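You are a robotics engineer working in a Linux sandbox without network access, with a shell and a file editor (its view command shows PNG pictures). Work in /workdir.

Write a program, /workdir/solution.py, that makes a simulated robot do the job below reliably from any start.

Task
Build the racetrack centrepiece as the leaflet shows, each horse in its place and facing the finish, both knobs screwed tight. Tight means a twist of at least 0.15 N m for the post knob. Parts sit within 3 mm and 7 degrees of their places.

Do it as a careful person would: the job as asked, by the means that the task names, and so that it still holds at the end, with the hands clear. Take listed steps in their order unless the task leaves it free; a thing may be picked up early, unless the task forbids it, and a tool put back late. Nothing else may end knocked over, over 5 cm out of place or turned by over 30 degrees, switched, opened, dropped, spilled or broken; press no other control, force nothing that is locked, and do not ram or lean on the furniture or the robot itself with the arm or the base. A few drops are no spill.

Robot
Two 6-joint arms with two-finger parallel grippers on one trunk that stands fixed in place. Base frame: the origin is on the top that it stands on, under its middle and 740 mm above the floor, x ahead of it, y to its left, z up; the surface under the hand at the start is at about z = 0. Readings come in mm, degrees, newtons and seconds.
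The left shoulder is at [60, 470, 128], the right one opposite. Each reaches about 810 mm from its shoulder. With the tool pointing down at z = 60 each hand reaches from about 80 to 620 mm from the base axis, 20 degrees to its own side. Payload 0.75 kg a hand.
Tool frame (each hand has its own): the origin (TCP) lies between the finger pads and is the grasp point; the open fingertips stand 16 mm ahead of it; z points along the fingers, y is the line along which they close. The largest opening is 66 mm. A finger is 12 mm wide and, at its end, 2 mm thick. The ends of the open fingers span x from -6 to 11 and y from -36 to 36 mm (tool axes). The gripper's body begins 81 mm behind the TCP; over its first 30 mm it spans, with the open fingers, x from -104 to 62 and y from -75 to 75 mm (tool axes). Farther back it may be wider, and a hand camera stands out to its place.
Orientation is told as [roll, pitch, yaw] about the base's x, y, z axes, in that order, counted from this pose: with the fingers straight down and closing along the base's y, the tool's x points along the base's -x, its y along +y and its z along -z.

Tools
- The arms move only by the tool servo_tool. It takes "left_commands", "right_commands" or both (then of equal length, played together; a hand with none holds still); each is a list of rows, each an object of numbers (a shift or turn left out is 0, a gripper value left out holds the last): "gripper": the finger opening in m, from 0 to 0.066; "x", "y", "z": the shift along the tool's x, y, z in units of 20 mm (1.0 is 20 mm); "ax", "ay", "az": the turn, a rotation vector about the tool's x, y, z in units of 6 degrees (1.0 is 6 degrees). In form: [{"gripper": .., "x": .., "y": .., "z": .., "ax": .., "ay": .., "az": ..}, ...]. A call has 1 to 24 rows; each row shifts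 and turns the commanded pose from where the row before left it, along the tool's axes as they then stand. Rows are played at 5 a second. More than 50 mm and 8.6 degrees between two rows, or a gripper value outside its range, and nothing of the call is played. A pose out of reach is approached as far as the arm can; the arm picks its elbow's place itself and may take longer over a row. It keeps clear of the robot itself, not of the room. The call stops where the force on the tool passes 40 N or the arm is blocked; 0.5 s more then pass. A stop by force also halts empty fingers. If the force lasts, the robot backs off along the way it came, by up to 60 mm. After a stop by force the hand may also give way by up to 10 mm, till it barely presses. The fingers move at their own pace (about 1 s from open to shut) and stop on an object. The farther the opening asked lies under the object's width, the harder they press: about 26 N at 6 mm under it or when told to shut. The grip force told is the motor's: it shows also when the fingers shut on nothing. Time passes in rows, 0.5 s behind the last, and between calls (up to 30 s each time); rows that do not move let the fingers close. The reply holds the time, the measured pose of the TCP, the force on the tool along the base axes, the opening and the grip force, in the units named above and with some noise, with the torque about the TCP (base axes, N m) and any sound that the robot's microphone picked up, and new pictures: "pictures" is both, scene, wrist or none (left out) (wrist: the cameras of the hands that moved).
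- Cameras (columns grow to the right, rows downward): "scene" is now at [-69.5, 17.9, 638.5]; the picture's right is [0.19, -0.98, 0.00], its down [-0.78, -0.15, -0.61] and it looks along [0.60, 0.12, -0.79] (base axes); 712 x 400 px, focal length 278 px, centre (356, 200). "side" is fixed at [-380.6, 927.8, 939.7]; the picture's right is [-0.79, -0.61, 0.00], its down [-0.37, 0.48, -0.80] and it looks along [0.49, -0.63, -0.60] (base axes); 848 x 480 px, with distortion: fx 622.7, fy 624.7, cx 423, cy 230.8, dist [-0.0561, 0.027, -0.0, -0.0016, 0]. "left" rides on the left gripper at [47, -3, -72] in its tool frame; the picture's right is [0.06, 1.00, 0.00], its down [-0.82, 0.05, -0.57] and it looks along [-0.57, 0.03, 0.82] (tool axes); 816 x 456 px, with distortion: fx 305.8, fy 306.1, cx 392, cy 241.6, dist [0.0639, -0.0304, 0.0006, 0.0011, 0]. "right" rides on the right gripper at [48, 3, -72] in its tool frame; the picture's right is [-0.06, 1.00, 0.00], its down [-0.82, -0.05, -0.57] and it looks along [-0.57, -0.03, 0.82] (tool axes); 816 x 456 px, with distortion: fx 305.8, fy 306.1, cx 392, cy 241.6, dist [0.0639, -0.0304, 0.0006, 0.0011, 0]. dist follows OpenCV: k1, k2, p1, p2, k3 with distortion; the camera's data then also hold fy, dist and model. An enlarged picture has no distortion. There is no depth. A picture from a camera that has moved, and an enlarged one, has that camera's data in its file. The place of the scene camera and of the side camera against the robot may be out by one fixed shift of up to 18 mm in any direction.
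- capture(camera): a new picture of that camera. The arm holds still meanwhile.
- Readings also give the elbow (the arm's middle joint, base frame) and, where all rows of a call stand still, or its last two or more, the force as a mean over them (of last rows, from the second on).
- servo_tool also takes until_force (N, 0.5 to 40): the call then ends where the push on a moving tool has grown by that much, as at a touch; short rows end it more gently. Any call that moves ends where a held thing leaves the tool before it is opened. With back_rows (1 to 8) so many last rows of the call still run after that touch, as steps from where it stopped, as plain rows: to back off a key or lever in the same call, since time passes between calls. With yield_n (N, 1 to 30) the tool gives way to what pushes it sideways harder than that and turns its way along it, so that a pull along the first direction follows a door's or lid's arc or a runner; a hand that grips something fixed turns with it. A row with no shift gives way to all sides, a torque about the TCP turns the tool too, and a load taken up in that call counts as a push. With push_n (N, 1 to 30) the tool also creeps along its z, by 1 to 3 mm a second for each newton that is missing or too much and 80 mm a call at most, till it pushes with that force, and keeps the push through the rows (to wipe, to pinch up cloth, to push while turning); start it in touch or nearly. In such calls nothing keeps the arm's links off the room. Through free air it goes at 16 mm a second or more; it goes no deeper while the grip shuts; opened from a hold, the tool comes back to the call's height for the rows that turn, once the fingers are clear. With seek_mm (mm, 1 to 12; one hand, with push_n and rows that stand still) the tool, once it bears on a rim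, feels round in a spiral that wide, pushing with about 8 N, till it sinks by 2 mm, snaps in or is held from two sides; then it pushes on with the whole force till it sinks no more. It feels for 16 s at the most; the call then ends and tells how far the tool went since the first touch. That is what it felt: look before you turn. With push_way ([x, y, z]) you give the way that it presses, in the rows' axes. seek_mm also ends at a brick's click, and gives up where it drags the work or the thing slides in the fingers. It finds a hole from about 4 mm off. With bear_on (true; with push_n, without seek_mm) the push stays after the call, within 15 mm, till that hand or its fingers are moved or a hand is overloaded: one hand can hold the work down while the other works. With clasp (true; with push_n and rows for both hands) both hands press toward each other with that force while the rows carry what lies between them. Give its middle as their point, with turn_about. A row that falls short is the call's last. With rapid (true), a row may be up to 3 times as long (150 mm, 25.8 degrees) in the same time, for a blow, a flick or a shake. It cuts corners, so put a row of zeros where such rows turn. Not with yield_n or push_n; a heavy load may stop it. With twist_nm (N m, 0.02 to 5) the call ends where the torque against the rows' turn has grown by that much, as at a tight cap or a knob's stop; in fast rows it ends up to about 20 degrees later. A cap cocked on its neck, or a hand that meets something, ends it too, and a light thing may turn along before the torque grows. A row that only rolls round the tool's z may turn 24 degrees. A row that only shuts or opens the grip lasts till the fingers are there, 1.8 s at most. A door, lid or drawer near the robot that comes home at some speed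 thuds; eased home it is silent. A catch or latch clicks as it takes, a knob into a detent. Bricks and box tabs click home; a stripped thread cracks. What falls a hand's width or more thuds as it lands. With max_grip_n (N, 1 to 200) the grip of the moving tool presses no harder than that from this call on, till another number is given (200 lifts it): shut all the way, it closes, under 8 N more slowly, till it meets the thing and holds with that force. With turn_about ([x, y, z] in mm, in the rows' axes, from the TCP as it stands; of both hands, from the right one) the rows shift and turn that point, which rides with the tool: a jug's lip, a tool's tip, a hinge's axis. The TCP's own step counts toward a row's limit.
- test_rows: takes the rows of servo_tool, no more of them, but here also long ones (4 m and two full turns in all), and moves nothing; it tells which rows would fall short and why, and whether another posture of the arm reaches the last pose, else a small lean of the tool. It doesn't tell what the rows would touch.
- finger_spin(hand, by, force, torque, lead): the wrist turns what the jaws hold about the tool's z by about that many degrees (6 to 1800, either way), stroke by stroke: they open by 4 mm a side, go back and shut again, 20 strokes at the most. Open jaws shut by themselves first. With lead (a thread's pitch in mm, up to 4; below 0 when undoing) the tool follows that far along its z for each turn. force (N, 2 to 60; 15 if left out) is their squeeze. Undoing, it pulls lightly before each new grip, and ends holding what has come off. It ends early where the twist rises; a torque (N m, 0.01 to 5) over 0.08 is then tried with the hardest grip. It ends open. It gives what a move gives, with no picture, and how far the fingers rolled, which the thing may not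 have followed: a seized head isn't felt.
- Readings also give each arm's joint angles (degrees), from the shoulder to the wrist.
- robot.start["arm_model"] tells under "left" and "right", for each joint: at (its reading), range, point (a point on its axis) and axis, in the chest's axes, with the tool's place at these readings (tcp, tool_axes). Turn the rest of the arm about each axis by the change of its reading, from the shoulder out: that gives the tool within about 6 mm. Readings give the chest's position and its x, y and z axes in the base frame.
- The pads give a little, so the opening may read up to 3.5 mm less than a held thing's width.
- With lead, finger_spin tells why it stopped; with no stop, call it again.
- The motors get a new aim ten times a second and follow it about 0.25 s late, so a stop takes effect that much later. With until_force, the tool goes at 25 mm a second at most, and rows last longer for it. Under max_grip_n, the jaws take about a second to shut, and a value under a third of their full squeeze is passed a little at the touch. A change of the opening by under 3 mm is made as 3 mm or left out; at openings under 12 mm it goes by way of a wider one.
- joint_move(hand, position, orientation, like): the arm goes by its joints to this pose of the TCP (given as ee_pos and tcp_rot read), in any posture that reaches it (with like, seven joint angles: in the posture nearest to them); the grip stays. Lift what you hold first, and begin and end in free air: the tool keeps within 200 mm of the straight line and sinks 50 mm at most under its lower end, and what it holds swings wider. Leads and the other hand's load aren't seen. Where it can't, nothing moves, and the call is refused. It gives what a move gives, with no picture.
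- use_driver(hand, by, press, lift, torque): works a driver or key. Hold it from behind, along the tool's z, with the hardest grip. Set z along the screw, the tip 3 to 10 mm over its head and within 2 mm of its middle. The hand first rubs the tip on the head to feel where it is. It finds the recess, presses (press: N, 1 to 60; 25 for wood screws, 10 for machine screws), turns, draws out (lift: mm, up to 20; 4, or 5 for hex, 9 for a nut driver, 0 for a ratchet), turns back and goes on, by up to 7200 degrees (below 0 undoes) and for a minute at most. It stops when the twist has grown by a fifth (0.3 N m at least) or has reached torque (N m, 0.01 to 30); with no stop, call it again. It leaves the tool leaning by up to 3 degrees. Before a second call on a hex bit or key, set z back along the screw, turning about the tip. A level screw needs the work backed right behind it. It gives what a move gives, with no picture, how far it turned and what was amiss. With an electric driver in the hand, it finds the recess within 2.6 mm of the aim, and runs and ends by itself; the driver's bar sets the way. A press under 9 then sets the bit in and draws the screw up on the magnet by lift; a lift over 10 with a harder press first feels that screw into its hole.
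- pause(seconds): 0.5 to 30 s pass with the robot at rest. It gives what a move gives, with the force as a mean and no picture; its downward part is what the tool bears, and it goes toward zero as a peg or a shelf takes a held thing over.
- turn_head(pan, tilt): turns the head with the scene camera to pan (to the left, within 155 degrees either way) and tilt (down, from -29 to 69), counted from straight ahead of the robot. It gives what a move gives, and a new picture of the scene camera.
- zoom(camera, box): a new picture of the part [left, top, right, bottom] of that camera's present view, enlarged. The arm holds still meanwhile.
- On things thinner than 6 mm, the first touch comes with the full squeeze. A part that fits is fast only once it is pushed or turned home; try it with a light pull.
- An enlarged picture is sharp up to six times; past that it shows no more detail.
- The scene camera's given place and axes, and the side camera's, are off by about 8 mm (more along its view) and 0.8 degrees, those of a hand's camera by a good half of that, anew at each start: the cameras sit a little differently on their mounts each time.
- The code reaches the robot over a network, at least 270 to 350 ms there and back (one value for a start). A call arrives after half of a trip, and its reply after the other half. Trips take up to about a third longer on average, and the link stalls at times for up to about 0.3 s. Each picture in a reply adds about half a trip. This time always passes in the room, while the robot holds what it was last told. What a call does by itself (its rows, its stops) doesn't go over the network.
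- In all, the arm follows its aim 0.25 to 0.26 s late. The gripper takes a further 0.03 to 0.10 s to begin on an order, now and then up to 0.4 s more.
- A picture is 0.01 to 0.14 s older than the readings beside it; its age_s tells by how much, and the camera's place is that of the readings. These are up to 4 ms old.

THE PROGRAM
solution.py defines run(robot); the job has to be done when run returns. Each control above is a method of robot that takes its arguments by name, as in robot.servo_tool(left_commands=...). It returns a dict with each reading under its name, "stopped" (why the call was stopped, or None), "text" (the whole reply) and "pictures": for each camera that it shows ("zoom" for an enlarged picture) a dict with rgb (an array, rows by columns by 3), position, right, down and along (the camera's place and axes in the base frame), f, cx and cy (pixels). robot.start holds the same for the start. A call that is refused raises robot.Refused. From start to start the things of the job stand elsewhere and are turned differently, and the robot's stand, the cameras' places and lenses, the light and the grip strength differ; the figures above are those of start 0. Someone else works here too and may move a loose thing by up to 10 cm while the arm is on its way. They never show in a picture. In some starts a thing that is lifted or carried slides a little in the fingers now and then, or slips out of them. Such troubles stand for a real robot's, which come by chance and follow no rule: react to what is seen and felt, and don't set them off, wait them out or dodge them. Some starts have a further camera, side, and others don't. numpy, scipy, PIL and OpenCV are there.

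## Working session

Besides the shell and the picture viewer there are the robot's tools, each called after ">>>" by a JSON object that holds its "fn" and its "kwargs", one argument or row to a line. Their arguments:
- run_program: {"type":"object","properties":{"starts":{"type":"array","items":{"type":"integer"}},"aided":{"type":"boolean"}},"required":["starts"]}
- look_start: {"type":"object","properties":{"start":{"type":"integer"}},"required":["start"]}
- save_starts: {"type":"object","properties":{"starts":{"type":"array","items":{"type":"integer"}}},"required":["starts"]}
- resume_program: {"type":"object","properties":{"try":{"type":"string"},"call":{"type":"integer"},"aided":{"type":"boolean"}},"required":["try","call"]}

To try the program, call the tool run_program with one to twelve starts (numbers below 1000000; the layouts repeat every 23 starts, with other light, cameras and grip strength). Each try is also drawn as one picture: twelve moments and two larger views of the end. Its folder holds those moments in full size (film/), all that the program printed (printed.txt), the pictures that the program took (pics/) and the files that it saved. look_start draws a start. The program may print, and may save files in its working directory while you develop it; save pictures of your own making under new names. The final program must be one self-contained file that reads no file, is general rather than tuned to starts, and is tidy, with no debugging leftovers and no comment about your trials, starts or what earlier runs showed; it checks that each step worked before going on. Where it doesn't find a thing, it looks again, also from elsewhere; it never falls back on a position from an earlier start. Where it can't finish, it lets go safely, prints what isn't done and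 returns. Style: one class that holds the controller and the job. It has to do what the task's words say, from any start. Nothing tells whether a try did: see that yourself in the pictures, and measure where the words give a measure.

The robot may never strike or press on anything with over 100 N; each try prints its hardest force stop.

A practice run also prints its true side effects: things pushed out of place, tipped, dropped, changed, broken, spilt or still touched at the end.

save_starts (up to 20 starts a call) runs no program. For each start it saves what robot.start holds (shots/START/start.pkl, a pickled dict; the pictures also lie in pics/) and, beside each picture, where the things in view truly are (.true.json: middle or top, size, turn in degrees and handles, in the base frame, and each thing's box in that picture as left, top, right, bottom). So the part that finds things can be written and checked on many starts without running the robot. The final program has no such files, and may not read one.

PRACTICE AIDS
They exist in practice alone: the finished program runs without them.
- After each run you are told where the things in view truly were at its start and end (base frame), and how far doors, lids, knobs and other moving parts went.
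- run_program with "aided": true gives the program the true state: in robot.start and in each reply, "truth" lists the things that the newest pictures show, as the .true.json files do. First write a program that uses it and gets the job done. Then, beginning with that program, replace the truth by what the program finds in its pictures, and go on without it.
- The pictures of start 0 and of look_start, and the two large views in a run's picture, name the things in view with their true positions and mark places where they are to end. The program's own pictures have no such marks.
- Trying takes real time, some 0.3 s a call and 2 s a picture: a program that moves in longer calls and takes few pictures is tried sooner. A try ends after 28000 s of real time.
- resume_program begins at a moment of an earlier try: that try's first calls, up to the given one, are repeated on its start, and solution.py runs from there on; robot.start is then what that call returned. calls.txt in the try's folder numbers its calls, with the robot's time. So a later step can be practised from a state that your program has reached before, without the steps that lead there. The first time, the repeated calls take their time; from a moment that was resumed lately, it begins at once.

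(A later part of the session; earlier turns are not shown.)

```bash
cd /workdir && ls src && cat mk.sh && cat src/70_job.py
```

```text
00_head.py
01_geom.py
02_shapes.py
03_vision.py
10_core.py
20_calib.py
30_plan.py
40_find.py
50_hold.py
60_move.py
65_screw.py
70_job.py
99_run.py
#!/bin/bash
cd /workdir
cat $(ls src/*.py | grep -v 99_) > lib.py
if [ -z "$1" ]; then cat src/*.py | grep -v '#D$' > solution.py; else cat lib.py dev.py $1 > solution.py; fi
python3 -m py_compile solution.py

    # ------------------------------------------------------------ the job

    def holder(self):
        return next((hand for hand in HANDS if self.arm[hand].held), None)

    def part_at(self, step):
        return next((part for part in self.parts if part.step == step), None)

    def unfinished(self):
        return [step for step in STEPS if not self.part_at(step) or step[0] == "knob" and not self.part_at(step).tight]

    @staticmethod
    def forget(part):
        vars(part).update(last=part.last if part.pose is None else part.pose, pose=None, plugged=False, step=None, tight=False)

    def sits(self, part, step, slack=2.0):
        """Whether a part's known pose is a step's place."""
        place = self.place_of(step)
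        off = min(amount(inv(self.pose_of(place) @ part.kind.symmetry) @ part.pose), key=norm)
        return (part.name == step[0] and norm(off[:2]) < 2 + slack and -5 < off[2] < slack + THREAD * place.screwed
                and norm(off[3:5]) < 4 + slack and abs(off[5]) < 6 + slack)

    def fetch(self, step):
        """Takes up the handiest loose part for a step; one that was lost is looked for first."""
        loose = [part for part in self.parts if part.name == step[0] and part.step is None]
        lost = [part for part in loose if part.pose is None]
        if len(lost) == len(loose) or any(part.last is not None for part in lost):
            part = max(lost, key=lambda part: part.last is not None)
            try:
                self.locate(part)
            finally:
                part.last = None
            return
        loose = [part for part in loose if part.pose is not None]
        for part in loose:
            if self.sits(part, step):
                print("  SITS already")  #D
                vars(part).update(step=step, plugged=True, pose=self.pose_of(self.place_of(step)) if step[0] != "knob" else part.pose)
                return
        plans = [self.plan_pick(part, self.place_of(step)) for part in loose]
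        plan = min(filter(None, plans), key=lambda plan: plan.cost - 100 * self.on_board(plan.part), default=None)
        part = plan.part if plan else loose[0]
        misses = sum(norm((tool - part.pose)[:3, 3]) < part.kind.shape.radius + 10 for _, tool in self.failed)
        if (plan is None or misses > 3) and part.examined and self.depth_of(part) < 4 and (shove := self.plan_shove(part)):
            print(f"[{self.ncall}] SHOVE", shove.hand, amount(shove.start), (shove.end - shove.start)[:3, 3])  #D
            self.shove(part, shove)
            plan = None
        if plan is None:
            raise Trouble(f"no {step[0]} can be taken", lost=part)
        print(f"[{self.ncall}] PICK {step[0]} {plan.hand} slant {angle_between(plan.tool[:3, 2], (0, 0, -1)):.0f} width {plan.width} skew {amount(plan.skew)[3]:.0f} cost {plan.cost:.1f} at", plan.part.pose[:3, 3], "t", self.reading["t"])  #D
        self.park(OTHER[plan.hand])
        self.pick(plan)

    def on_board(self, part):
        return depth_in(BOARD, carry(inv(self.board) @ part.pose, part.kind.shape.corners)).min() < 10

    def advance(self, step):
        """Makes the next move towards a step."""
        goal, hand = self.place_of(step), self.holder()
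        if hand is None:
            if self.part_at(step):
                self.tighten(self.part_at(step), goal)
                self.tamp(next(part for part in self.parts if part.name == "banner"))
            else:
                self.fetch(step)
            return
        part = self.arm[hand].held.part
        self.park(OTHER[hand])
        move = self.plan_carry(hand, goal) if part.name == step[0] and not self.part_at(step) else None
        if move is None:
            self.lay_down(hand)
            return
        print(f"[{self.ncall}] MOVE {hand} cost {move.cost:.1f}", "handover" if move.place is None else "goal" if move.place is goal else move.place.pose[:3, 3], "t", self.reading["t"])  #D
        if move.place is None:
            self.hand_over(hand, move)
        else:
            self.put(hand, move.place, move.twist)
            part.step = step if move.place is goal else None

    def inspect(self):
        """Looks from three sides whether all that was built still stands; what does not is forgotten."""
        for hand in HANDS:
            self.park(hand)
        self.follow_board()
        built = [part for part in self.parts if part.step]
        if built:
            corners = np.concatenate([carry(part.pose, part.kind.shape.corners) for part in built])
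            views = [self.zoom(camera, corners) for camera in CAMERAS]
            for part in built:
                fits = [fit_shape(part.kind.shape, part.pose, [(view, self.screens(view, [part]))], (2, 2, 2, 0, 0, 0))
                        for view in views]
                print("  stands", part.name, *["%.2f/%.2f" % (fit.score, fit.share) for fit in fits])  #D
                if sum(fit.score * fit.share for fit in fits) <= 0.45 * sum(fit.share for fit in fits):
                    self.forget(part)

    def build(self):
        """Works through the leaflet's steps, always on the first that is not done, and looks the work over after any mishap."""
        doubtful, mishaps = False, 0
        for _ in range(MOST_MOVES):
            try:
                if doubtful or not self.unfinished():
                    doubtful = False
                    self.inspect()
                if not self.unfinished() or mishaps > MOST_MISHAPS:
                    return
                self.advance(self.unfinished()[0])
                self.progress()  #D
            except Trouble as trouble:
                print(f"[{self.ncall}] TROUBLE", trouble)  #D
                doubtful, mishaps = True, mishaps + trouble.weight
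                if trouble.lost:
                    self.forget(trouble.lost)
            except ValueError:  # A picture gave a fit nothing to work on.
                print(f"[{self.ncall}] TROUBLE CRASH", traceback.format_exc())  #D
                doubtful, mishaps = True, mishaps + 4

    def prepare(self):
        """Finds the board, calibrates on it and finds the parts; tells whether that worked."""
        try:
            for hand in HANDS:
                self.wake(hand)
            self.find_board()
            for hand in HANDS:
                self.calibrate(hand)
            for camera in CAMERAS:
                self.balance(camera)
            self.survey()
        except Trouble as trouble:
            print("Could not begin:", trouble)
            return False
        return True

    def withdraw(self):
        """Leaves both hands empty and clear of the work."""
        for hand in 2 * sorted(HANDS, key=lambda hand: self.arm[hand].held is None):
            try:
                if self.arm[hand].held:
                    self.lay_down(hand)
                self.park(hand)
            except Trouble as trouble:
                print("While clearing the hands:", trouble)

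    def work(self):
        if any(self.prepare() for _ in range(3)):
            self.build()
            self.withdraw()
        for name, place, _ in self.unfinished():
            print(f"Not done: the {name} at {place[:2]} on the board")
```

```bash
cd /workdir && sed -n 1,330p solution.py
```

```text
"""Builds the racetrack centrepiece with two soft arms."""
from functools import cache
from itertools import product
from types import SimpleNamespace as Record

import cv2
import numpy as np
from numpy.linalg import inv, norm
from scipy.optimize import least_squares
from scipy.spatial import ConvexHull
from scipy.spatial.transform import Rotation

HANDS = ("left", "right")
CAMERAS = ("scene", *HANDS)
OTHER = {"left": "right", "right": "left"}
TOOL_DOWN = np.diag([-1.0, 1.0, -1.0])
TOOL_ON_WRIST = np.array([[0.0, 0.0, 1.0], [0.0, 1.0, 0.0], [-1.0, 0.0, 0.0]])
JOINTS = [0, 1, 3, 4, 5, 6]
STIFFNESS = np.array([3.0, 3.0, 6.3, 1.3, 2.4, 1.0])  # N m a degree
WIDEST = 66.0
FINGERTIPS = 16.0
APPROACH = 55.0
HOVER = 12.0
SHOVE = 45.0
STATION_COST = 4.0
HANDOVER_COST = 4.5
ASKEW_COST = 9.0
MOST_MOVES, MOST_MISHAPS = 160, 30
HANDOVER_SLACK = 10.0
# A knob's thread: how high over its seat it begins, and its pitch.
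THREAD = 6.6
PITCH = 1.0
# How high over its seat the banner meets the studs' plain shanks, which are thicker than their threads.
SHANK = 26.0
KNOB_OPENING = 37.0
KNOB_APPROACH = 28.0
# Twists that the wrist reads, its own friction included: a knob meets its seat, is tight, is well tight.
SEATING, TIGHT, WELL_TIGHT = 0.1, 0.2, 0.255
# Clearances: fingers to floors and to things, palm and links to floors and to things, the arm to itself.
LEAST_ROOM = np.array([1.5, 1.5, 8.0, 8.0, 3.0])
AMPLE_ROOM = np.array([0.0, 2.5, 8.0, 14.0, 3.0])
GOOD_ROOM = np.array([4.5, 7.0, 25.0, 25.0, 14.0])

# Ways in which a part may have shifted between the fingers: along the tool's x and z, and about its y.
SLIPS = np.array([(x, 0, z, 0, swing, 0) for swing in (0, -12, 12) for x, z in ((0, 0), (-7, 0), (7, 0), (0, -7), (0, 7))])

# Board frame: origin on the top face midway between the two post sockets,
# x along the track towards the finish, y towards the infield.
BOARD_HEIGHT = 20.0
TRAY_HEIGHT = 18.0
PEG = 11.0
BOARD_X = (-310.0, 50.0)
BOARD_Y = (-108.0, 150.0)
TRACK_Y = 72.0
WORK_X = (-730.0, 570.0)
WORK_Y = (-410.0, 390.0)
HOLES = np.array([
    (-230, 126), (-150, 126), (-70, 126), (-283, 85), (-193, 85), (-148, 85), (-58, 85),
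    (-177, 53), (-143, 53), (-272, 18), (-238, 18), (-82, -17), (-48, -17), (-202, -52),
    (-168, -52), (-283, -85), (-193, -85), (-148, -85), (-58, -85), (0, 85), (0, -85)], float)
HOLES = np.c_[HOLES, np.zeros(len(HOLES))]
TABLE_COLOUR = np.array([1.055, 1.0, 0.89])
# Where the thick upright strokes of the word FINISH stand along the banner.
STEMS = np.array([-40.5, -24.3, 5.5, 29.7, 40.5])


class Trouble(Exception):
    """A step did not work out; lost names a part whose pose can no longer be trusted, weight counts as mishaps."""

    def __init__(self, message, lost=None, weight=1):
        super().__init__(message)
        self.lost, self.weight = lost, weight


# ---------------------------------------------------------------- rigid motions (mm, degrees)

def frame(rotation=np.eye(3), origin=(0, 0, 0)):
    rotation = np.asarray(rotation, float)
    out = np.zeros(np.broadcast_shapes(rotation.shape[:-2], np.shape(origin)[:-1]) + (4, 4))
    out[..., :3, :3] = rotation
    out[..., :3, 3] = origin
    out[..., 3, 3] = 1
    return out


def turn(axis, degrees):
    """Rotation matrices about the x (0), y (1) or z (2) axis."""
    angle = np.radians(degrees)
    i, j = (axis + 1) % 3, (axis + 2) % 3
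    out = np.zeros(np.shape(angle) + (3, 3))
    out[..., axis, axis] = 1
    out[..., i, i] = out[..., j, j] = np.cos(angle)
    out[..., j, i] = np.sin(angle)
    out[..., i, j] = -np.sin(angle)
    return out


def shift(x=0.0, y=0.0, z=0.0):
    return frame(origin=(x, y, z))


def motion(step):
    """The frame for six numbers: a shift and a rotation vector."""
    step = np.asarray(step, float)
    return frame(Rotation.from_rotvec(step[..., 3:], degrees=True).as_matrix(), step[..., :3])


def amount(pose):
    """The six numbers of a frame."""
    vector = Rotation.from_matrix(pose[..., :3, :3]).as_rotvec(degrees=True)
    return np.concatenate([pose[..., :3, 3], vector], -1)


def carry(pose, points):
    return np.asarray(points, float) @ np.swapaxes(pose[..., :3, :3], -1, -2) + (
        pose[..., None, :3, 3] if pose.ndim > 2 else pose[:3, 3])


def unit(vector):
    vector = np.asarray(vector, float)
    return vector / np.maximum(norm(vector, axis=-1, keepdims=True), 1e-12)


def angle_between(a, b):
    return np.degrees(np.arccos(np.clip(np.sum(unit(a) * unit(b), -1), -1, 1)))


def heading(vector):
    return np.degrees(np.arctan2(vector[..., 1], vector[..., 0]))


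def blend(start, end, shares):
    """Frames on the straight way between two frames."""
    return start @ motion(np.outer(shares, amount(inv(start) @ end)))


def round_about(axis, grasp, angles):
    """The tool frames that a grasp takes at these angles, counted clockwise round a frame's z."""
    return axis @ frame(turn(2, -angles)) @ grasp


def row_between(start, end):
    """The servo_tool row that leads from one frame to another."""
    step = amount(inv(start) @ end) / (20, 20, 20, 6, 6, 6)
    return dict(zip(("x", "y", "z", "ax", "ay", "az"), map(float, step)))


# ---------------------------------------------------------------- cameras

def make_view(picture, pose, gains=1.0):
    """A picture with its lens; pixel centres lie at whole numbers. mask tells where to search it for parts."""
    return Record(rgb=np.clip(np.asarray(picture["rgb"]) * gains + 0.5, 0, 255).astype(np.uint8), pose=pose, mask=1.0,
                  focal=np.array([picture["f"], picture.get("fy", picture["f"])], float),
                  centre=np.array([picture["cx"], picture["cy"]]) - 0.5,
                  dist=np.array(picture.get("dist", np.zeros(5)), float))


def told_pose(picture):
    u, _, vt = np.linalg.svd(np.array([picture["right"], picture["down"], picture["along"]], float).T)
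    return frame(u @ vt, picture["position"])


def project(view, points, pose=None):
    pose = view.pose if pose is None else pose
    local = (np.asarray(points, float) - pose[:3, 3]) @ pose[:3, :3]
    depth = np.maximum(local[..., 2], 1e-3)
    x, y = local[..., 0] / depth, local[..., 1] / depth
    if view.dist.any():
        k1, k2, p1, p2, k3 = view.dist
        r2 = np.minimum(x * x + y * y, 2.6)
        gain = 1 + r2 * (k1 + r2 * (k2 + r2 * k3))
        x, y = (x * gain + 2 * p1 * x * y + p2 * (r2 + 2 * x * x),
                y * gain + 2 * p2 * x * y + p1 * (r2 + 2 * y * y))
    return np.stack([x, y], -1) * view.focal + view.centre


def sight(view, pixels):
    """Unit rays through pixels, in the base frame."""
    flat = (np.asarray(pixels, float).reshape(-1, 2) - view.centre) / view.focal
    if view.dist.any():
        flat = cv2.undistortPointsIter(flat[:, None], np.eye(3), view.dist, None, None, (1, 20, 0))[:, 0]
    return unit(np.c_[flat, np.ones(len(flat))] @ view.pose[:3, :3].T)


def onto_level(view, pixels, height):
    rays = sight(view, pixels)
    reach = (height - view.pose[2, 3]) / np.minimum(rays[:, 2], -1e-3)
    return view.pose[:3, 3] + rays * reach[:, None]


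def sample(image, pixels):
    """Interpolated values of an image at pixels of any shape."""
    flat = np.asarray(pixels, np.float32).reshape(-1, 2)
    count = len(flat)
    flat = np.pad(flat, ((0, -count % 256), (0, 0))).reshape(-1, 256, 2)
    values = cv2.remap(image, flat, None, cv2.INTER_LINEAR, borderMode=cv2.BORDER_REPLICATE)
    return values.reshape((-1,) + image.shape[2:])[:count].reshape(np.shape(pixels)[:-1] + image.shape[2:])


def in_picture(view, pixels, margin=0):
    size = np.array(view.rgb.shape[1::-1])
    return np.all((pixels >= margin) & (pixels <= size - 1 - margin), -1)


def dark_spots(rgb, widest=31):
    """Centres of small dark blobs on a lighter ground."""
    value = cv2.GaussianBlur(rgb.max(2).astype(np.float32), (0, 0), 0.6)
    ground = cv2.morphologyEx(value, cv2.MORPH_CLOSE, np.ones((widest, widest), np.uint8))
    mask = (value < 0.58 * ground) & (ground > 35)
    _, _, stats, centres = cv2.connectedComponentsWithStats(mask.astype(np.uint8))
    left, top, width, height, area = stats[1:].T
    keep = ((area > 6) & (area < widest * widest) & (area > 0.45 * width * height) & (left > 0) & (top > 0)
            & (left + width < rgb.shape[1]) & (top + height < rgb.shape[0]))
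    return centres[1:][keep]

# ---------------------------------------------------------------- shapes, as unions of convex solids

def block(xs, ys, zs):
    return np.array([(x, y, z) for x in xs for y in ys for z in zs], float)


def plate(profile, half):
    return np.array([(x, y, z) for x, z in profile for y in (-half, half)], float)


def lathe(profile, x=0.0, y=0.0, sides=20):
    ring = np.radians(np.arange(sides) * 360 / sides)
    gain = 2 / (1 + np.cos(np.pi / sides))
    return np.array([(x + gain * r * np.cos(a), y + gain * r * np.sin(a), z) for r, z in profile for a in ring])


def peg(x=0.0):
    return "wood", lathe([(3, 0), (3, 1.3 - PEG), (1.7, -PEG)], x, sides=10)


def faces(points):
    """The outward planes of a convex solid."""
    planes = ConvexHull(points).equations
    return planes[np.sort(np.unique(planes.round(3) + 0.0, axis=0, return_index=True)[1])]


def bulk(points):
    """The planes of a simple solid, filled up to a common count, for collision checks."""
    planes = faces(points)
    return planes[np.arange(10) % len(planes)]


def make_shape(*solids, coarse=None, bore=0.0):
    """A shape from (paint, corners) pairs.

    coarse gives simple solids round it in place of its bounding box. bore is the radius of a hole in the underside
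    of a piece of turned metal, whose sharp edges show from close by even within its outline."""
    edges, sides, paints = [], [], []
    for paint, points in solids:
        hull = ConvexHull(points)
        for facet, neighbours in enumerate(hull.neighbors):
            for corner, other in enumerate(neighbours):
                if facet < other and hull.equations[facet, :3] @ hull.equations[other, :3] < 0.99999:
                    edges.append(points[np.delete(hull.simplices[facet], corner)])
                    sides.append(hull.equations[[facet, other]])
                    paints.append(paint)
    ring = lathe([(bore, 0)]) if bore else np.zeros((0, 3))
    for ends in zip(ring, np.roll(ring, 1, 0)):
        edges.append(ends)
        sides.append([(0, 0, -1, -20), (*sum(ends), -1e6)])
        paints.append("bore")
    sides = np.array(sides)
    planes = [faces(points) for _, points in solids]
    corners = np.concatenate([points for _, points in solids])
    low, high = corners.min(0), corners.max(0)
    return Record(
        solids=[points for _, points in solids], coats=[paint for paint, _ in solids],
        corners=corners, middle=(low + high) / 2, radius=norm(high - low) / 2,
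        edges=np.array(edges), sides=sides, paints=np.array(paints),
        sharp=(bore > 0) & (angle_between(sides[:, 0, :3], sides[:, 1, :3]) > 48),
        planes=np.concatenate(planes), starts=np.cumsum([0] + [len(p) for p in planes[:-1]]),
        bulk=np.array([bulk(points) for points in coarse or [block(*zip(low, high))]]))


def depth_in(shape, points):
    """For each point and each of a shape's solids, about how far the point lies outside; below 0 inside."""
    return np.maximum.reduceat(points @ shape.planes[:, :3].T + shape.planes[:, 3], shape.starts, 1)


def simple_shape(paint, *solids):
    return make_shape(*[(paint, points) for points in solids], coarse=solids)


def skin(corners, spacing=15.0):
    """Points over the faces of a solid whose eight corners are in the order of a block's."""
    points = corners.reshape(2, 2, 2, 3)
    for axis in range(3):
        near, far = np.moveaxis(points, axis, 0)
        count = int(norm(far - near, axis=-1).max() / spacing) + 2
        points = np.moveaxis(np.linspace(near, far, count), 0, axis)
    outside = np.ones(points.shape[:3], bool)
    outside[1:-1, 1:-1, 1:-1] = False
    return points[outside]


def finger_solids(opening):
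    """Each finger as three tapering pieces; a section is z, its x range and its y range from the inner face's tip."""
    sections = [(FINGERTIPS, (-5.5, 7), (0, 2)), (-34, (-20, 23), (3.6, 24)), (-44, (-22, 31), (4.3, 32)),
                (-72, (-26, 33), (6.3, 33))]
    return [np.array([(s[1][i], side * (opening / 2 + s[2][j]), s[0]) for i in (0, 1) for j in (0, 1) for s in pair])
            for side in (-1, 1) for pair in zip(sections, sections[1:])]


PALM = [block((-26, 26), (-75, 75), (-112, -70)), block((-12, 12), (-12, 12), (-72, -58)),
        block((26, 62), (-16, 16), (-104, -68)), block((-104, -55), (-22, 22), (-140, -84)),
        block((-60, 34), (-34, 34), (-160, -108)), block((-32, 32), (-34, 34), (-225, -160))]
PALM_SKIN = [skin(solid, 18) for solid in PALM]
PALM_SHAPE = simple_shape("black", *PALM)


@cache
def fingers(opening):
    shape = simple_shape("black", *finger_solids(opening))
    shape.skins = [skin(solid, 6 if solid[:, 2].max() > 0 else 12) for solid in shape.solids]
    return shape


def gaps(solids, poses, groups, most=60.0):
    """For each pose, the least distance from groups of points that ride with it to any of the solids."""
    least = np.full(len(poses), most)
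    for points in groups:
        middle = (points.min(0) + points.max(0)) / 2
        rough = (solids[..., :3] @ carry(poses, middle[None])[:, 0].T + solids[..., 3:]).max(1).T
        pose, solid = np.nonzero(rough - norm(points - middle, axis=1).max() < least[:, None])
        planes = (solids[solid] @ poses[pose]).astype(np.float32)
```

>>> {"fn": "run_program", "kwargs": {
  "starts": [2024,2025,2026,2027,2028,2029,2030,2031,2032,2033,2034,2035]
}}

```text
start 2024: the program ran to its end; ended at 1903 s after 1260 calls; force stops 0; side effects: none; picture: runs/040_start2024/film.png
truly, at the start (base frame, mm): track fence middle [202.0, 368.0, 30.0], turned -93.0 degrees; track fence middle [252.0, 365.0, 30.0], turned -93.0 degrees; track fence middle [302.0, 362.0, 30.0], turned -93.0 degrees; track fence middle [352.0, 359.0, 30.0], turned -93.0 degrees; red racehorse middle [397.0, -226.0, 38.0], turned -96.0 degrees; blue racehorse middle [298.0, -215.0, 38.0], turned -96.0 degrees; yellow racehorse middle [447.0, -232.0, 38.0], turned -96.0 degrees; purple racehorse middle [348.0, -221.0, 38.0], turned -96.0 degrees; finish post middle [233.0, 467.0, 73.0], turned -93.0 degrees; finish post middle [313.0, 462.0, 73.0], turned -93.0 degrees; finish banner middle [566.0, -274.0, 13.0], turned 85.0 degrees; rose bush middle [253.0, -305.0, 26.0], turned -115.0 degrees; rose bush middle [200.0, -360.0, 26.0], turned -3.0 degrees; podium middle [151.0, -272.0, 16.0], turned -160.0 degrees; gold trophy middle [654.0, 333.0, 21.0], turned 103.0 degrees; post knob middle [506.0, 542.0, 12.0], turned 87.0 degrees
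truly, at the end (base frame, mm): track fence middle [267.0, 43.0, 32.0], turned -93.0 degrees; track fence middle [444.0, 168.0, 32.0], turned -93.0 degrees; track fence middle [275.0, 178.0, 32.0], turned 86.0 degrees; track fence middle [437.0, 33.0, 32.0], turned -93.0 degrees; red racehorse middle [333.0, 1.0, 40.0], turned -93.0 degrees; blue racehorse middle [408.0, 92.0, 40.0], turned -93.0 degrees; yellow racehorse middle [305.0, 123.0, 40.0], turned -93.0 degrees; purple racehorse middle [378.0, 189.0, 40.0], turned -93.0 degrees; finish post middle [431.0, -69.0, 75.0], turned 83.0 degrees; finish post middle [261.0, -60.0, 75.0], turned 173.0 degrees; finish banner middle [347.0, -65.0, 118.0], turned -3.0 degrees; rose bush middle [485.0, 158.0, 35.0], turned -40.0 degrees; rose bush middle [476.0, -2.0, 35.0], turned 162.0 degrees; podium middle [481.0, 78.0, 25.0], turned -106.0 degrees; gold trophy middle [481.0, 77.0, 55.0], turned 114.0 degrees; post knob middle [431.0, -70.0, 146.0], turned 68.0 degrees

start 2025: the program ran to its end; ended at 1912 s after 1271 calls; force stops 0; side effects: none; picture: runs/040_start2025/film.png
truly, at the start (base frame, mm): track fence middle [234.0, 364.0, 30.0], turned -91.0 degrees; track fence middle [284.0, 362.0, 30.0], turned -91.0 degrees; track fence middle [334.0, 361.0, 30.0], turned -91.0 degrees; track fence middle [384.0, 360.0, 30.0], turned -91.0 degrees; red racehorse middle [422.0, -205.0, 38.0], turned -93.0 degrees; blue racehorse middle [322.0, -199.0, 38.0], turned -93.0 degrees; yellow racehorse middle [472.0, -207.0, 38.0], turned -93.0 degrees; purple racehorse middle [372.0, -202.0, 38.0], turned -93.0 degrees; finish post middle [262.0, 463.0, 73.0], turned -91.0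 degrees; finish post middle [342.0, 461.0, 73.0], turned -91.0 degrees; finish banner middle [615.0, -303.0, 13.0], turned -80.0 degrees; rose bush middle [595.0, -368.0, 13.0], turned -128.0 degrees; rose bush middle [115.0, -306.0, 26.0], turned -4.0 degrees; podium middle [222.0, -289.0, 16.0], turned -155.0 degrees; gold trophy middle [503.0, 528.0, 21.0], turned -90.0 degrees; post knob middle [334.0, 551.0, 12.0], turned 21.0 degrees
truly, at the end (base frame, mm): track fence middle [266.0, 61.0, 32.0], turned -93.0 degrees; track fence middle [443.0, 186.0, 32.0], turned -93.0 degrees; track fence middle [273.0, 195.0, 32.0], turned 87.0 degrees; track fence middle [436.0, 52.0, 32.0], turned -93.0 degrees; red racehorse middle [332.0, 19.0, 40.0], turned -93.0 degrees; blue racehorse middle [407.0, 110.0, 40.0], turned -93.0 degrees; yellow racehorse middle [304.0, 141.0, 40.0], turned -93.0 degrees; purple racehorse middle [377.0, 207.0, 40.0], turned -93.0 degrees; finish post middle [430.0, -51.0, 75.0], turned 173.0 degrees; finish post middle [260.0, -42.0, 75.0], turned 173.0 degrees; finish banner middle [346.0, -47.0, 118.0], turned -3.0 degrees; rose bush middle [475.0, 16.0, 35.0], turned 132.0 degrees; rose bush middle [483.0, 176.0, 35.0], turned 26.0 degrees; podium middle [480.0, 96.0, 25.0], turned -55.0 degrees; gold trophy middle [480.0, 97.0, 55.0], turned -144.0 degrees; post knob middle [260.0, -42.0, 146.0], turned 96.0 degrees

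start 2026: the program ran to its end; ended at 1380 s after 945 calls; force stops 0; side effects: none; picture: runs/040_start2026/film.png
truly, at the start (base frame, mm): track fence middle [232.0, 269.0, 30.0], turned -92.0 degrees; track fence middle [282.0, 268.0, 30.0], turned -92.0 degrees; track fence middle [332.0, 267.0, 30.0], turned -92.0 degrees; track fence middle [382.0, 265.0, 30.0], turned -92.0 degrees; red racehorse middle [384.0, -281.0, 38.0], turned -96.0 degrees; blue racehorse middle [285.0, -271.0, 38.0], turned -96.0 degrees; yellow racehorse middle [434.0, -286.0, 38.0], turned -96.0 degrees; purple racehorse middle [335.0, -276.0, 38.0], turned -96.0 degrees; finish post middle [260.0, 369.0, 73.0], turned -92.0 degrees; finish post middle [340.0, 366.0, 73.0], turned -92.0 degrees; finish banner middle [573.0, -340.0, 13.0], turned 62.0 degrees; rose bush middle [122.0, -220.0, 26.0], turned 47.0 degrees; rose bush middle [414.0, -502.0, 26.0], turned 170.0 degrees; podium middle [46.0, -282.0, 16.0], turned -98.0 degrees; gold trophy middle [358.0, 455.0, 21.0], turned 6.0 degrees; post knob middle [467.0, 342.0, 12.0], turned 91.0 degrees
truly, at the end (base frame, mm): track fence middle [405.0, -35.0, 32.0], turned 94.0 degrees; track fence middle [395.0, 101.0, 32.0], turned -86.0 degrees; track fence middle [225.0, 87.0, 32.0], turned 94.0 degrees; track fence middle [236.0, -47.0, 32.0], turned -86.0 degrees; red racehorse middle [306.0, -80.0, 40.0], turned -85.0 degrees; blue racehorse middle [368.0, 20.0, 40.0], turned -86.0 degrees; yellow racehorse middle [262.0, 37.0, 40.0], turned -86.0 degrees; purple racehorse middle [327.0, 113.0, 40.0], turned -86.0 degrees; finish post middle [412.0, -137.0, 75.0], turned 91.0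 degrees; finish post middle [243.0, -150.0, 75.0], turned 90.0 degrees; finish banner middle [328.0, -144.0, 118.0], turned 5.0 degrees; rose bush middle [437.0, 95.0, 35.0], turned 50.0 degrees; rose bush middle [448.0, -64.0, 35.0], turned -130.0 degrees; podium middle [442.0, 16.0, 25.0], turned -30.0 degrees; gold trophy middle [442.0, 16.0, 55.0], turned -9.0 degrees; post knob middle [412.0, -137.0, 146.0], turned 82.0 degrees

start 2027: the program ran to its end; ended at 2241 s after 1358 calls; force stops 0; side effects: none; picture: runs/040_start2027/film.png
truly, at the start (base frame, mm): track fence middle [259.0, 501.0, 30.0], turned -87.0 degrees; track fence middle [309.0, 504.0, 30.0], turned -87.0 degrees; track fence middle [359.0, 507.0, 30.0], turned -87.0 degrees; track fence middle [409.0, 510.0, 30.0], turned -87.0 degrees; red racehorse middle [381.0, -65.0, 38.0], turned -85.0 degrees; blue racehorse middle [281.0, -73.0, 38.0], turned -85.0 degrees; yellow racehorse middle [431.0, -61.0, 38.0], turned -85.0 degrees; purple racehorse middle [331.0, -69.0, 38.0], turned -85.0 degrees; finish post middle [279.0, 602.0, 73.0], turned -87.0 degrees; finish post middle [358.0, 607.0, 73.0], turned -87.0 degrees; finish banner middle [610.0, -229.0, 13.0], turned -95.0 degrees; rose bush middle [88.0, -26.0, 26.0], turned 114.0 degrees; rose bush middle [130.0, -190.0, 26.0], turned -144.0 degrees; podium middle [67.0, -212.0, 16.0], turned 81.0 degrees; gold trophy middle [564.0, 530.0, 21.0], turned 5.0 degrees; post knob middle [643.0, 446.0, 12.0], turned -154.0 degrees
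truly, at the end (base frame, mm): track fence middle [448.0, 165.0, 32.0], turned -93.0 degrees; track fence middle [286.0, 309.0, 32.0], turned 87.0 degrees; track fence middle [455.0, 300.0, 32.0], turned 87.0 degrees; track fence middle [278.0, 175.0, 32.0], turned -93.0 degrees; red racehorse middle [344.0, 133.0, 40.0], turned -93.0 degrees; blue racehorse middle [419.0, 224.0, 40.0], turned -93.0 degrees; yellow racehorse middle [315.0, 255.0, 40.0], turned -94.0 degrees; purple racehorse middle [389.0, 321.0, 40.0], turned -93.0 degrees; finish post middle [442.0, 63.0, 75.0], turned -97.0 degrees; finish post middle [272.0, 72.0, 75.0], turned 173.0 degrees; finish banner middle [358.0, 67.0, 118.0], turned -3.0 degrees; rose bush middle [495.0, 291.0, 36.0], turned 99.0 degrees; rose bush middle [487.0, 131.0, 35.0], turned -165.0 degrees; podium middle [491.0, 211.0, 25.0], turned 171.0 degrees; gold trophy middle [491.0, 211.0, 55.0], turned -42.0 degrees; post knob middle [272.0, 72.0, 146.0], turned -25.0 degrees

start 2028: the program ran to its end; ended at 1392 s after 950 calls; force stops 0; side effects: none; picture: runs/040_start2028/film.png
truly, at the start (base frame, mm): track fence middle [230.0, 304.0, 30.0], turned -89.0 degrees; track fence middle [280.0, 305.0, 30.0], turned -89.0 degrees; track fence middle [330.0, 306.0, 30.0], turned -89.0 degrees; track fence middle [380.0, 306.0, 30.0], turned -89.0 degrees; red racehorse middle [352.0, -278.0, 38.0], turned -89.0 degrees; blue racehorse middle [252.0, -280.0, 38.0], turned -89.0 degrees; yellow racehorse middle [402.0, -276.0, 38.0], turned -89.0 degrees; purple racehorse middle [302.0, -279.0, 38.0], turned -89.0 degrees; finish post middle [253.0, 405.0, 73.0], turned -89.0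 degrees; finish post middle [333.0, 406.0, 73.0], turned -89.0 degrees; finish banner middle [536.0, -310.0, 13.0], turned 146.0 degrees; rose bush middle [180.0, -353.0, 26.0], turned 95.0 degrees; rose bush middle [542.0, -440.0, 26.0], turned 20.0 degrees; podium middle [312.0, -499.0, 16.0], turned 77.0 degrees; gold trophy middle [550.0, 304.0, 21.0], turned 4.0 degrees; post knob middle [469.0, 279.0, 12.0], turned -57.0 degrees
truly, at the end (base frame, mm): track fence middle [242.0, -22.0, 32.0], turned -88.0 degrees; track fence middle [408.0, 118.0, 32.0], turned -88.0 degrees; track fence middle [238.0, 113.0, 32.0], turned 92.0 degrees; track fence middle [412.0, -17.0, 32.0], turned -89.0 degrees; red racehorse middle [311.0, -58.0, 40.0], turned -88.0 degrees; blue racehorse middle [378.0, 38.0, 40.0], turned -88.0 degrees; yellow racehorse middle [273.0, 60.0, 40.0], turned -89.0 degrees; purple racehorse middle [341.0, 132.0, 40.0], turned -88.0 degrees; finish post middle [414.0, -120.0, 75.0], turned 88.0 degrees; finish post middle [245.0, -125.0, 75.0], turned -92.0 degrees; finish banner middle [330.0, -123.0, 118.0], turned -178.0 degrees; rose bush middle [449.0, 111.0, 35.0], turned 180.0 degrees; rose bush middle [454.0, -50.0, 35.0], turned 54.0 degrees; podium middle [451.0, 31.0, 25.0], turned -128.0 degrees; gold trophy middle [451.0, 31.0, 55.0], turned -24.0 degrees; post knob middle [245.0, -125.0, 146.0], turned 91.0 degrees

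start 2029: the program ran to its end; ended at 1396 s after 976 calls; force stops 0; side effects: none; picture: runs/040_start2029/film.png
truly, at the start (base frame, mm): track fence middle [202.0, 335.0, 30.0], turned -106.0 degrees; track fence middle [250.0, 321.0, 30.0], turned -106.0 degrees; track fence middle [298.0, 307.0, 30.0], turned -106.0 degrees; track fence middle [346.0, 293.0, 30.0], turned -106.0 degrees; red racehorse middle [313.0, -299.0, 38.0], turned -90.0 degrees; blue racehorse middle [213.0, -299.0, 38.0], turned -90.0 degrees; yellow racehorse middle [363.0, -299.0, 38.0], turned -90.0 degrees; purple racehorse middle [263.0, -299.0, 38.0], turned -90.0 degrees; finish post middle [255.0, 424.0, 73.0], turned -106.0 degrees; finish post middle [331.0, 401.0, 73.0], turned -106.0 degrees; finish banner middle [552.0, -362.0, 13.0], turned -103.0 degrees; rose bush middle [125.0, -138.0, 26.0], turned -33.0 degrees; rose bush middle [405.0, -520.0, 26.0], turned -171.0 degrees; podium middle [358.0, -404.0, 23.0], turned -90.0 degrees; gold trophy middle [459.0, 402.0, 21.0], turned -102.0 degrees; post knob middle [574.0, 405.0, 12.0], turned -146.0 degrees
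truly, at the end (base frame, mm): track fence middle [433.0, -26.0, 32.0], turned 93.0 degrees; track fence middle [426.0, 109.0, 32.0], turned -87.0 degrees; track fence middle [256.0, 100.0, 32.0], turned 93.0 degrees; track fence middle [263.0, -35.0, 32.0], turned -87.0 degrees; red racehorse middle [333.0, -69.0, 40.0], turned -87.0 degrees; blue racehorse middle [398.0, 29.0, 40.0], turned -87.0 degrees; yellow racehorse middle [292.0, 49.0, 40.0], turned -87.0 degrees; purple racehorse middle [358.0, 123.0, 40.0], turned -87.0 degrees; finish post middle [438.0, -128.0, 75.0], turned -91.0 degrees; finish post middle [269.0, -138.0, 75.0], turned -91.0 degrees; finish banner middle [354.0, -134.0, 118.0], turned -177.0 degrees; rose bush middle [466.0, 104.0, 35.0], turned 19.0 degrees; rose bush middle [476.0, -56.0, 35.0], turned -123.0 degrees; podium middle [471.0, 24.0, 25.0], turned 79.0 degrees; gold trophy middle [470.0, 24.0, 55.0], turned -113.0 degrees; post knob middle [269.0, -138.0, 147.0], turned 77.0 degrees

start 2030: the program ran to its end; ended at 1442 s after 998 calls; force stops 0; side effects: none; picture: runs/040_start2030/film.png
truly, at the start (base frame, mm): track fence middle [172.0, 322.0, 30.0], turned -125.0 degrees; track fence middle [213.0, 294.0, 30.0], turned -125.0 degrees; track fence middle [254.0, 265.0, 30.0], turned -125.0 degrees; track fence middle [295.0, 236.0, 30.0], turned -125.0 degrees; red racehorse middle [315.0, -324.0, 38.0], turned -92.0 degrees; blue racehorse middle [215.0, -320.0, 38.0], turned -92.0 degrees; yellow racehorse middle [365.0, -326.0, 38.0], turned -92.0 degrees; purple racehorse middle [265.0, -322.0, 38.0], turned -92.0 degrees; finish post middle [250.0, 390.0, 73.0],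 turned -125.0 degrees; finish post middle [315.0, 344.0, 73.0], turned -125.0 degrees; finish banner middle [578.0, -354.0, 13.0], turned 115.0 degrees; rose bush middle [97.0, -266.0, 26.0], turned 48.0 degrees; rose bush middle [437.0, -307.0, 26.0], turned 124.0 degrees; podium middle [467.0, -391.0, 16.0], turned 17.0 degrees; gold trophy middle [451.0, 443.0, 21.0], turned 110.0 degrees; post knob middle [537.0, 362.0, 12.0], turned 128.0 degrees
truly, at the end (base frame, mm): track fence middle [392.0, -69.0, 32.0], turned 88.0 degrees; track fence middle [397.0, 66.0, 32.0], turned -92.0 degrees; track fence middle [228.0, 73.0, 32.0], turned 88.0 degrees; track fence middle [222.0, -62.0, 32.0], turned -92.0 degrees; red racehorse middle [288.0, -103.0, 40.0], turned -93.0 degrees; blue racehorse middle [362.0, -10.0, 40.0], turned -93.0 degrees; yellow racehorse middle [258.0, 19.0, 40.0], turned -92.0 degrees; purple racehorse middle [331.0, 86.0, 40.0], turned -92.0 degrees; finish post middle [388.0, -172.0, 75.0], turned 84.0 degrees; finish post middle [218.0, -165.0, 75.0], turned -97.0 degrees; finish banner middle [303.0, -169.0, 118.0], turned 178.0 degrees; rose bush middle [431.0, -104.0, 35.0], turned 9.0 degrees; rose bush middle [438.0, 56.0, 35.0], turned -97.0 degrees; podium middle [435.0, -23.0, 25.0], turned -172.0 degrees; gold trophy middle [435.0, -24.0, 55.0], turned 79.0 degrees; post knob middle [388.0, -172.0, 147.0], turned 69.0 degrees

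start 2031: the program ran to its end; ended at 1497 s after 1006 calls; force stops 0; side effects: none; picture: runs/040_start2031/film.png
truly, at the start (base frame, mm): track fence middle [265.0, 292.0, 30.0], turned -93.0 degrees; track fence middle [315.0, 290.0, 30.0], turned -93.0 degrees; track fence middle [365.0, 288.0, 30.0], turned -93.0 degrees; track fence middle [415.0, 285.0, 30.0], turned -93.0 degrees; red racehorse middle [363.0, -270.0, 38.0], turned -91.0 degrees; blue racehorse middle [264.0, -268.0, 38.0], turned -91.0 degrees; yellow racehorse middle [413.0, -271.0, 38.0], turned -91.0 degrees; purple racehorse middle [313.0, -269.0, 38.0], turned -91.0 degrees; finish post middle [295.0, 391.0, 73.0], turned -93.0 degrees; finish post middle [375.0, 387.0, 73.0], turned -93.0 degrees; finish banner middle [517.0, -337.0, 13.0], turned 111.0 degrees; rose bush middle [35.0, -83.0, 26.0], turned -170.0 degrees; rose bush middle [92.0, -334.0, 26.0], turned 143.0 degrees; podium middle [363.0, -489.0, 16.0], turned 128.0 degrees; gold trophy middle [87.0, 206.0, 21.0], turned -74.0 degrees; post knob middle [548.0, 292.0, 12.0], turned 170.0 degrees
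truly, at the end (base frame, mm): track fence middle [401.0, -37.0, 32.0], turned 86.0 degrees; track fence middle [231.0, -24.0, 32.0], turned -94.0 degrees; track fence middle [410.0, 98.0, 32.0], turned -94.0 degrees; track fence middle [240.0, 110.0, 32.0], turned -94.0 degrees; red racehorse middle [296.0, -67.0, 40.0], turned -94.0 degrees; blue racehorse middle [372.0, 23.0, 40.0], turned -94.0 degrees; yellow racehorse middle [270.0, 55.0, 40.0], turned -94.0 degrees; purple racehorse middle [344.0, 120.0, 40.0], turned -94.0 degrees; finish post middle [393.0, -139.0, 75.0], turned 82.0 degrees; finish post middle [223.0, -127.0, 75.0], turned -8.0 degrees; finish banner middle [309.0, -134.0, 118.0], turned 176.0 degrees; rose bush middle [450.0, 88.0, 35.0], turned 39.0 degrees; rose bush middle [439.0, -72.0, 35.0], turned -125.0 degrees; podium middle [444.0, 8.0, 25.0], turned -22.0 degrees; gold trophy middle [445.0, 8.0, 55.0], turned -78.0 degrees; post knob middle [393.0, -139.0, 146.0], turned 75.0 degrees

start 2032: the program ran to its end; ended at 1806 s after 1368 calls; force stops 0; side effects: none; picture: runs/040_start2032/film.png
truly, at the start (base frame, mm): track fence middle [187.0, 357.0, 30.0], turned -95.0 degrees; track fence middle [237.0, 353.0, 30.0], turned -95.0 degrees; track fence middle [286.0, 349.0, 30.0], turned -95.0 degrees; track fence middle [336.0, 345.0, 30.0], turned -95.0 degrees; red racehorse middle [265.0, -225.0, 38.0], turned -86.0 degrees; blue racehorse middle [165.0, -233.0, 38.0], turned -86.0 degrees; yellow racehorse middle [315.0, -221.0, 38.0], turned -86.0 degrees; purple racehorse middle [215.0, -229.0, 38.0], turned -86.0 degrees; finish post middle [220.0, 454.0, 73.0], turned -95.0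 degrees; finish post middle [299.0, 448.0, 73.0], turned -95.0 degrees; finish banner middle [511.0, -332.0, 13.0], turned 6.0 degrees; rose bush middle [548.0, -262.0, 26.0], turned 149.0 degrees; rose bush middle [138.0, -330.0, 26.0], turned 32.0 degrees; podium middle [464.0, -223.0, 16.0], turned -118.0 degrees; gold trophy middle [415.0, 321.0, 21.0], turned -156.0 degrees; post knob middle [203.0, 542.0, 12.0], turned -66.0 degrees
truly, at the end (base frame, mm): track fence middle [330.0, 31.0, 32.0], turned -88.0 degrees; track fence middle [161.0, 25.0, 32.0], turned -88.0 degrees; track fence middle [325.0, 166.0, 32.0], turned -88.0 degrees; track fence middle [156.0, 159.0, 32.0], turned -88.0 degrees; red racehorse middle [230.0, -11.0, 40.0], turned -88.0 degrees; blue racehorse middle [297.0, 87.0, 40.0], turned -88.0 degrees; yellow racehorse middle [190.0, 108.0, 40.0], turned -88.0 degrees; purple racehorse middle [258.0, 181.0, 40.0], turned -88.0 degrees; finish post middle [335.0, -72.0, 75.0], turned -92.0 degrees; finish post middle [164.0, -78.0, 75.0], turned 178.0 degrees; finish banner middle [250.0, -75.0, 118.0], turned 3.0 degrees; rose bush middle [373.0, 0.0, 35.0], turned 137.0 degrees; rose bush middle [366.0, 160.0, 35.0], turned 96.0 degrees; podium middle [369.0, 79.0, 25.0], turned 139.0 degrees; gold trophy middle [370.0, 80.0, 55.0], turned 147.0 degrees; post knob middle [164.0, -78.0, 146.0], turned -123.0 degrees

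start 2033: the program ran to its end; ended at 1475 s after 976 calls; force stops 0; side effects: none; picture: runs/040_start2033/film.png
truly, at the start (base frame, mm): track fence middle [208.0, 382.0, 30.0], turned -114.0 degrees; track fence middle [254.0, 361.0, 30.0], turned -114.0 degrees; track fence middle [299.0, 340.0, 30.0], turned -114.0 degrees; track fence middle [345.0, 320.0, 30.0], turned -114.0 degrees; red racehorse middle [347.0, -258.0, 38.0], turned -90.0 degrees; blue racehorse middle [247.0, -258.0, 38.0], turned -90.0 degrees; yellow racehorse middle [397.0, -257.0, 38.0], turned -90.0 degrees; purple racehorse middle [297.0, -258.0, 38.0], turned -90.0 degrees; finish post middle [272.0, 462.0, 73.0], turned -114.0 degrees; finish post middle [345.0, 429.0, 73.0], turned -114.0 degrees; finish banner middle [558.0, -333.0, 13.0], turned -18.0 degrees; rose bush middle [285.0, -462.0, 26.0], turned -163.0 degrees; rose bush middle [533.0, -442.0, 26.0], turned -128.0 degrees; podium middle [132.0, -352.0, 16.0], turned -33.0 degrees; gold trophy middle [516.0, 458.0, 21.0], turned 19.0 degrees; post knob middle [454.0, 280.0, 12.0], turned 117.0 degrees
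truly, at the end (base frame, mm): track fence middle [240.0, -17.0, 32.0], turned -92.0 degrees; track fence middle [415.0, 112.0, 32.0], turned -92.0 degrees; track fence middle [245.0, 117.0, 32.0], turned 88.0 degrees; track fence middle [410.0, -23.0, 32.0], turned -92.0 degrees; red racehorse middle [307.0, -57.0, 40.0], turned -92.0 degrees; blue racehorse middle [380.0, 35.0, 40.0], turned -92.0 degrees; yellow racehorse middle [276.0, 64.0, 40.0], turned -92.0 degrees; purple racehorse middle [348.0, 131.0, 40.0], turned -92.0 degrees; finish post middle [406.0, -126.0, 75.0], turned -95.0 degrees; finish post middle [237.0, -120.0, 75.0], turned 174.0 degrees; finish banner middle [321.0, -124.0, 118.0], turned -2.0 degrees; rose bush middle [455.0, 103.0, 35.0], turned -43.0 degrees; rose bush middle [449.0, -58.0, 35.0], turned -97.0 degrees; podium middle [452.0, 23.0, 25.0], turned 114.0 degrees; gold trophy middle [452.0, 23.0, 55.0], turned -13.0 degrees; post knob middle [406.0, -126.0, 146.0], turned 75.0 degrees

start 2034: the program ran to its end; ended at 1615 s after 1087 calls; force stops 0; side effects: none; picture: runs/040_start2034/film.png
truly, at the start (base frame, mm): track fence middle [229.0, 319.0, 30.0], turned -87.0 degrees; track fence middle [279.0, 322.0, 30.0], turned -87.0 degrees; track fence middle [329.0, 325.0, 30.0], turned -87.0 degrees; track fence middle [378.0, 328.0, 30.0], turned -87.0 degrees; red racehorse middle [362.0, -261.0, 38.0], turned -87.0 degrees; blue racehorse middle [262.0, -267.0, 38.0], turned -87.0 degrees; yellow racehorse middle [412.0, -258.0, 38.0], turned -87.0 degrees; purple racehorse middle [312.0, -264.0, 38.0], turned -87.0 degrees; finish post middle [248.0, 420.0, 73.0], turned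 -87.0 degrees; finish post middle [328.0, 425.0, 73.0], turned -87.0 degrees; finish banner middle [617.0, -368.0, 13.0], turned 128.0 degrees; rose bush middle [339.0, -528.0, 13.0], turned -159.0 degrees; rose bush middle [197.0, -234.0, 26.0], turned 123.0 degrees; podium middle [506.0, -298.0, 16.0], turned -96.0 degrees; gold trophy middle [524.0, 265.0, 21.0], turned 41.0 degrees; post knob middle [108.0, 246.0, 12.0], turned 176.0 degrees
truly, at the end (base frame, mm): track fence middle [245.0, -9.0, 32.0], turned -87.0 degrees; track fence middle [407.0, 135.0, 32.0], turned -87.0 degrees; track fence middle [237.0, 125.0, 32.0], turned 93.0 degrees; track fence middle [414.0, 0.0, 32.0], turned -86.0 degrees; red racehorse middle [315.0, -43.0, 40.0], turned -87.0 degrees; blue racehorse middle [379.0, 56.0, 40.0], turned -87.0 degrees; yellow racehorse middle [273.0, 75.0, 40.0], turned -87.0 degrees; purple racehorse middle [339.0, 148.0, 40.0], turned -87.0 degrees; finish post middle [420.0, -102.0, 75.0], turned -90.0 degrees; finish post middle [251.0, -112.0, 75.0], turned 179.0 degrees; finish banner middle [335.0, -108.0, 118.0], turned -176.0 degrees; rose bush middle [457.0, -31.0, 35.0], turned -131.0 degrees; rose bush middle [447.0, 130.0, 35.0], turned -167.0 degrees; podium middle [453.0, 50.0, 25.0], turned -34.0 degrees; gold trophy middle [453.0, 50.0, 55.0], turned 89.0 degrees; post knob middle [251.0, -112.0, 146.0], turned 163.0 degrees

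start 2035: the program ran to its end; ended at 1932 s after 1182 calls; force stops 0; side effects: none; picture: runs/040_start2035/film.png
truly, at the start (base frame, mm): track fence middle [364.0, 471.0, 30.0], turned -99.0 degrees; track fence middle [413.0, 463.0, 30.0], turned -99.0 degrees; track fence middle [462.0, 455.0, 30.0], turned -99.0 degrees; track fence middle [512.0, 447.0, 30.0], turned -99.0 degrees; red racehorse middle [364.0, -119.0, 38.0], turned -94.0 degrees; blue racehorse middle [264.0, -112.0, 38.0], turned -94.0 degrees; yellow racehorse middle [413.0, -123.0, 38.0], turned -94.0 degrees; purple racehorse middle [314.0, -116.0, 38.0], turned -94.0 degrees; finish post middle [405.0, 565.0, 73.0], turned -99.0 degrees; finish post middle [484.0, 553.0, 73.0], turned -99.0 degrees; finish banner middle [546.0, -257.0, 13.0], turned -132.0 degrees; rose bush middle [252.0, -302.0, 26.0], turned -41.0 degrees; rose bush middle [337.0, -299.0, 13.0], turned 24.0 degrees; podium middle [568.0, -131.0, 16.0], turned -12.0 degrees; gold trophy middle [491.0, 670.0, 21.0], turned 31.0 degrees; post knob middle [258.0, 394.0, 12.0], turned 51.0 degrees
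truly, at the end (base frame, mm): track fence middle [288.0, 279.0, 32.0], turned 86.0 degrees; track fence middle [457.0, 268.0, 32.0], turned -94.0 degrees; track fence middle [448.0, 133.0, 32.0], turned -94.0 degrees; track fence middle [279.0, 145.0, 32.0], turned -94.0 degrees; red racehorse middle [344.0, 102.0, 40.0], turned -94.0 degrees; blue racehorse middle [420.0, 192.0, 40.0], turned -94.0 degrees; yellow racehorse middle [317.0, 224.0, 40.0], turned -94.0 degrees; purple racehorse middle [392.0, 290.0, 40.0], turned -93.0 degrees; finish post middle [441.0, 31.0, 75.0], turned -98.0 degrees; finish post middle [271.0, 42.0, 75.0], turned 172.0 degrees; finish banner middle [356.0, 36.0, 118.0], turned 177.0 degrees; rose bush middle [497.0, 257.0, 35.0], turned 39.0 degrees; rose bush middle [486.0, 98.0, 35.0], turned 57.0 degrees; podium middle [492.0, 178.0, 25.0], turned 100.0 degrees; gold trophy middle [492.0, 178.0, 55.0], turned -32.0 degrees; post knob middle [441.0, 31.0, 146.0], turned 89.0 degrees
```

```bash
cd /workdir && md5sum solution.py runs/040_start2035/solution.py && for d in runs/040_*; do echo "== $d $(wc -c < $d/printed.txt)"; cat $d/printed.txt | head; done; cat tmp/t145.py; echo ------; python3 tmp/t145.py 040
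```

```text
2837cc68aa9c60174aac20f2c704f260  solution.py
2837cc68aa9c60174aac20f2c704f260  runs/040_start2035/solution.py
== runs/040_start2024 0
== runs/040_start2025 0
== runs/040_start2026 0
== runs/040_start2027 0
== runs/040_start2028 0
== runs/040_start2029 0
== runs/040_start2030 0
== runs/040_start2031 0
== runs/040_start2032 0
== runs/040_start2033 0
== runs/040_start2034 0
== runs/040_start2035 0
import sys,glob,os,re,cv2,numpy as np
ims=[]
for d in sorted(glob.glob(f'runs/{sys.argv[1]}_*')):
    calls=[l.split() for l in open(d+'/calls.txt') if l[0].isdigit()]
    s=''.join({'zoom':'z','capture':'c','servo_tool':'s','joint_move':'j'}.get(c[3],'o') for c in calls)
    pics={int(os.path.basename(f).split('_')[0]):f for f in glob.glob(d+'/pics/*.png')}
    looks=[(int(calls[m.start()][0]),len(m[0])) for m in re.finditer('z{4,}',s)]
    print(d[5:],'inspections',[n for n,k in looks if k<9][:-1],'searches',[n for n,k in looks if k>=9][1:], {' '.join(c[4:]) for c in calls if len(c)>4})
    last=sorted(pics)[-3]
    im=cv2.resize(cv2.imread(pics[last]),(640,360)); cv2.putText(im,d[14:],(5,22),0,.7,(0,255,255),2); ims.append(im)
while len(ims)%3: ims.append(0*ims[0])
cv2.imwrite('tmp/a.png',np.vstack([np.hstack(ims[k:k+3]) for k in range(0,len(ims),3)]))
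------
040_start2024 inspections [27, 360, 752] searches [758] set()
040_start2025 inspections [27, 676] searches [1042] set()
040_start2026 inspections [27] searches [] set()
040_start2027 inspections [27, 306, 423, 451, 496, 514] searches [457] set()
040_start2028 inspections [27] searches [] set()
040_start2029 inspections [27, 313] searches [] set()
040_start2030 inspections [27] searches [] set()
040_start2031 inspections [27, 337] searches [343, 395, 776] set()
040_start2032 inspections [27, 456, 587] searches [462, 593] set()
040_start2033 inspections [27] searches [] set()
040_start2034 inspections [27, 834] searches [840] set()
040_start2035 inspections [27, 954] searches [960] set()
```

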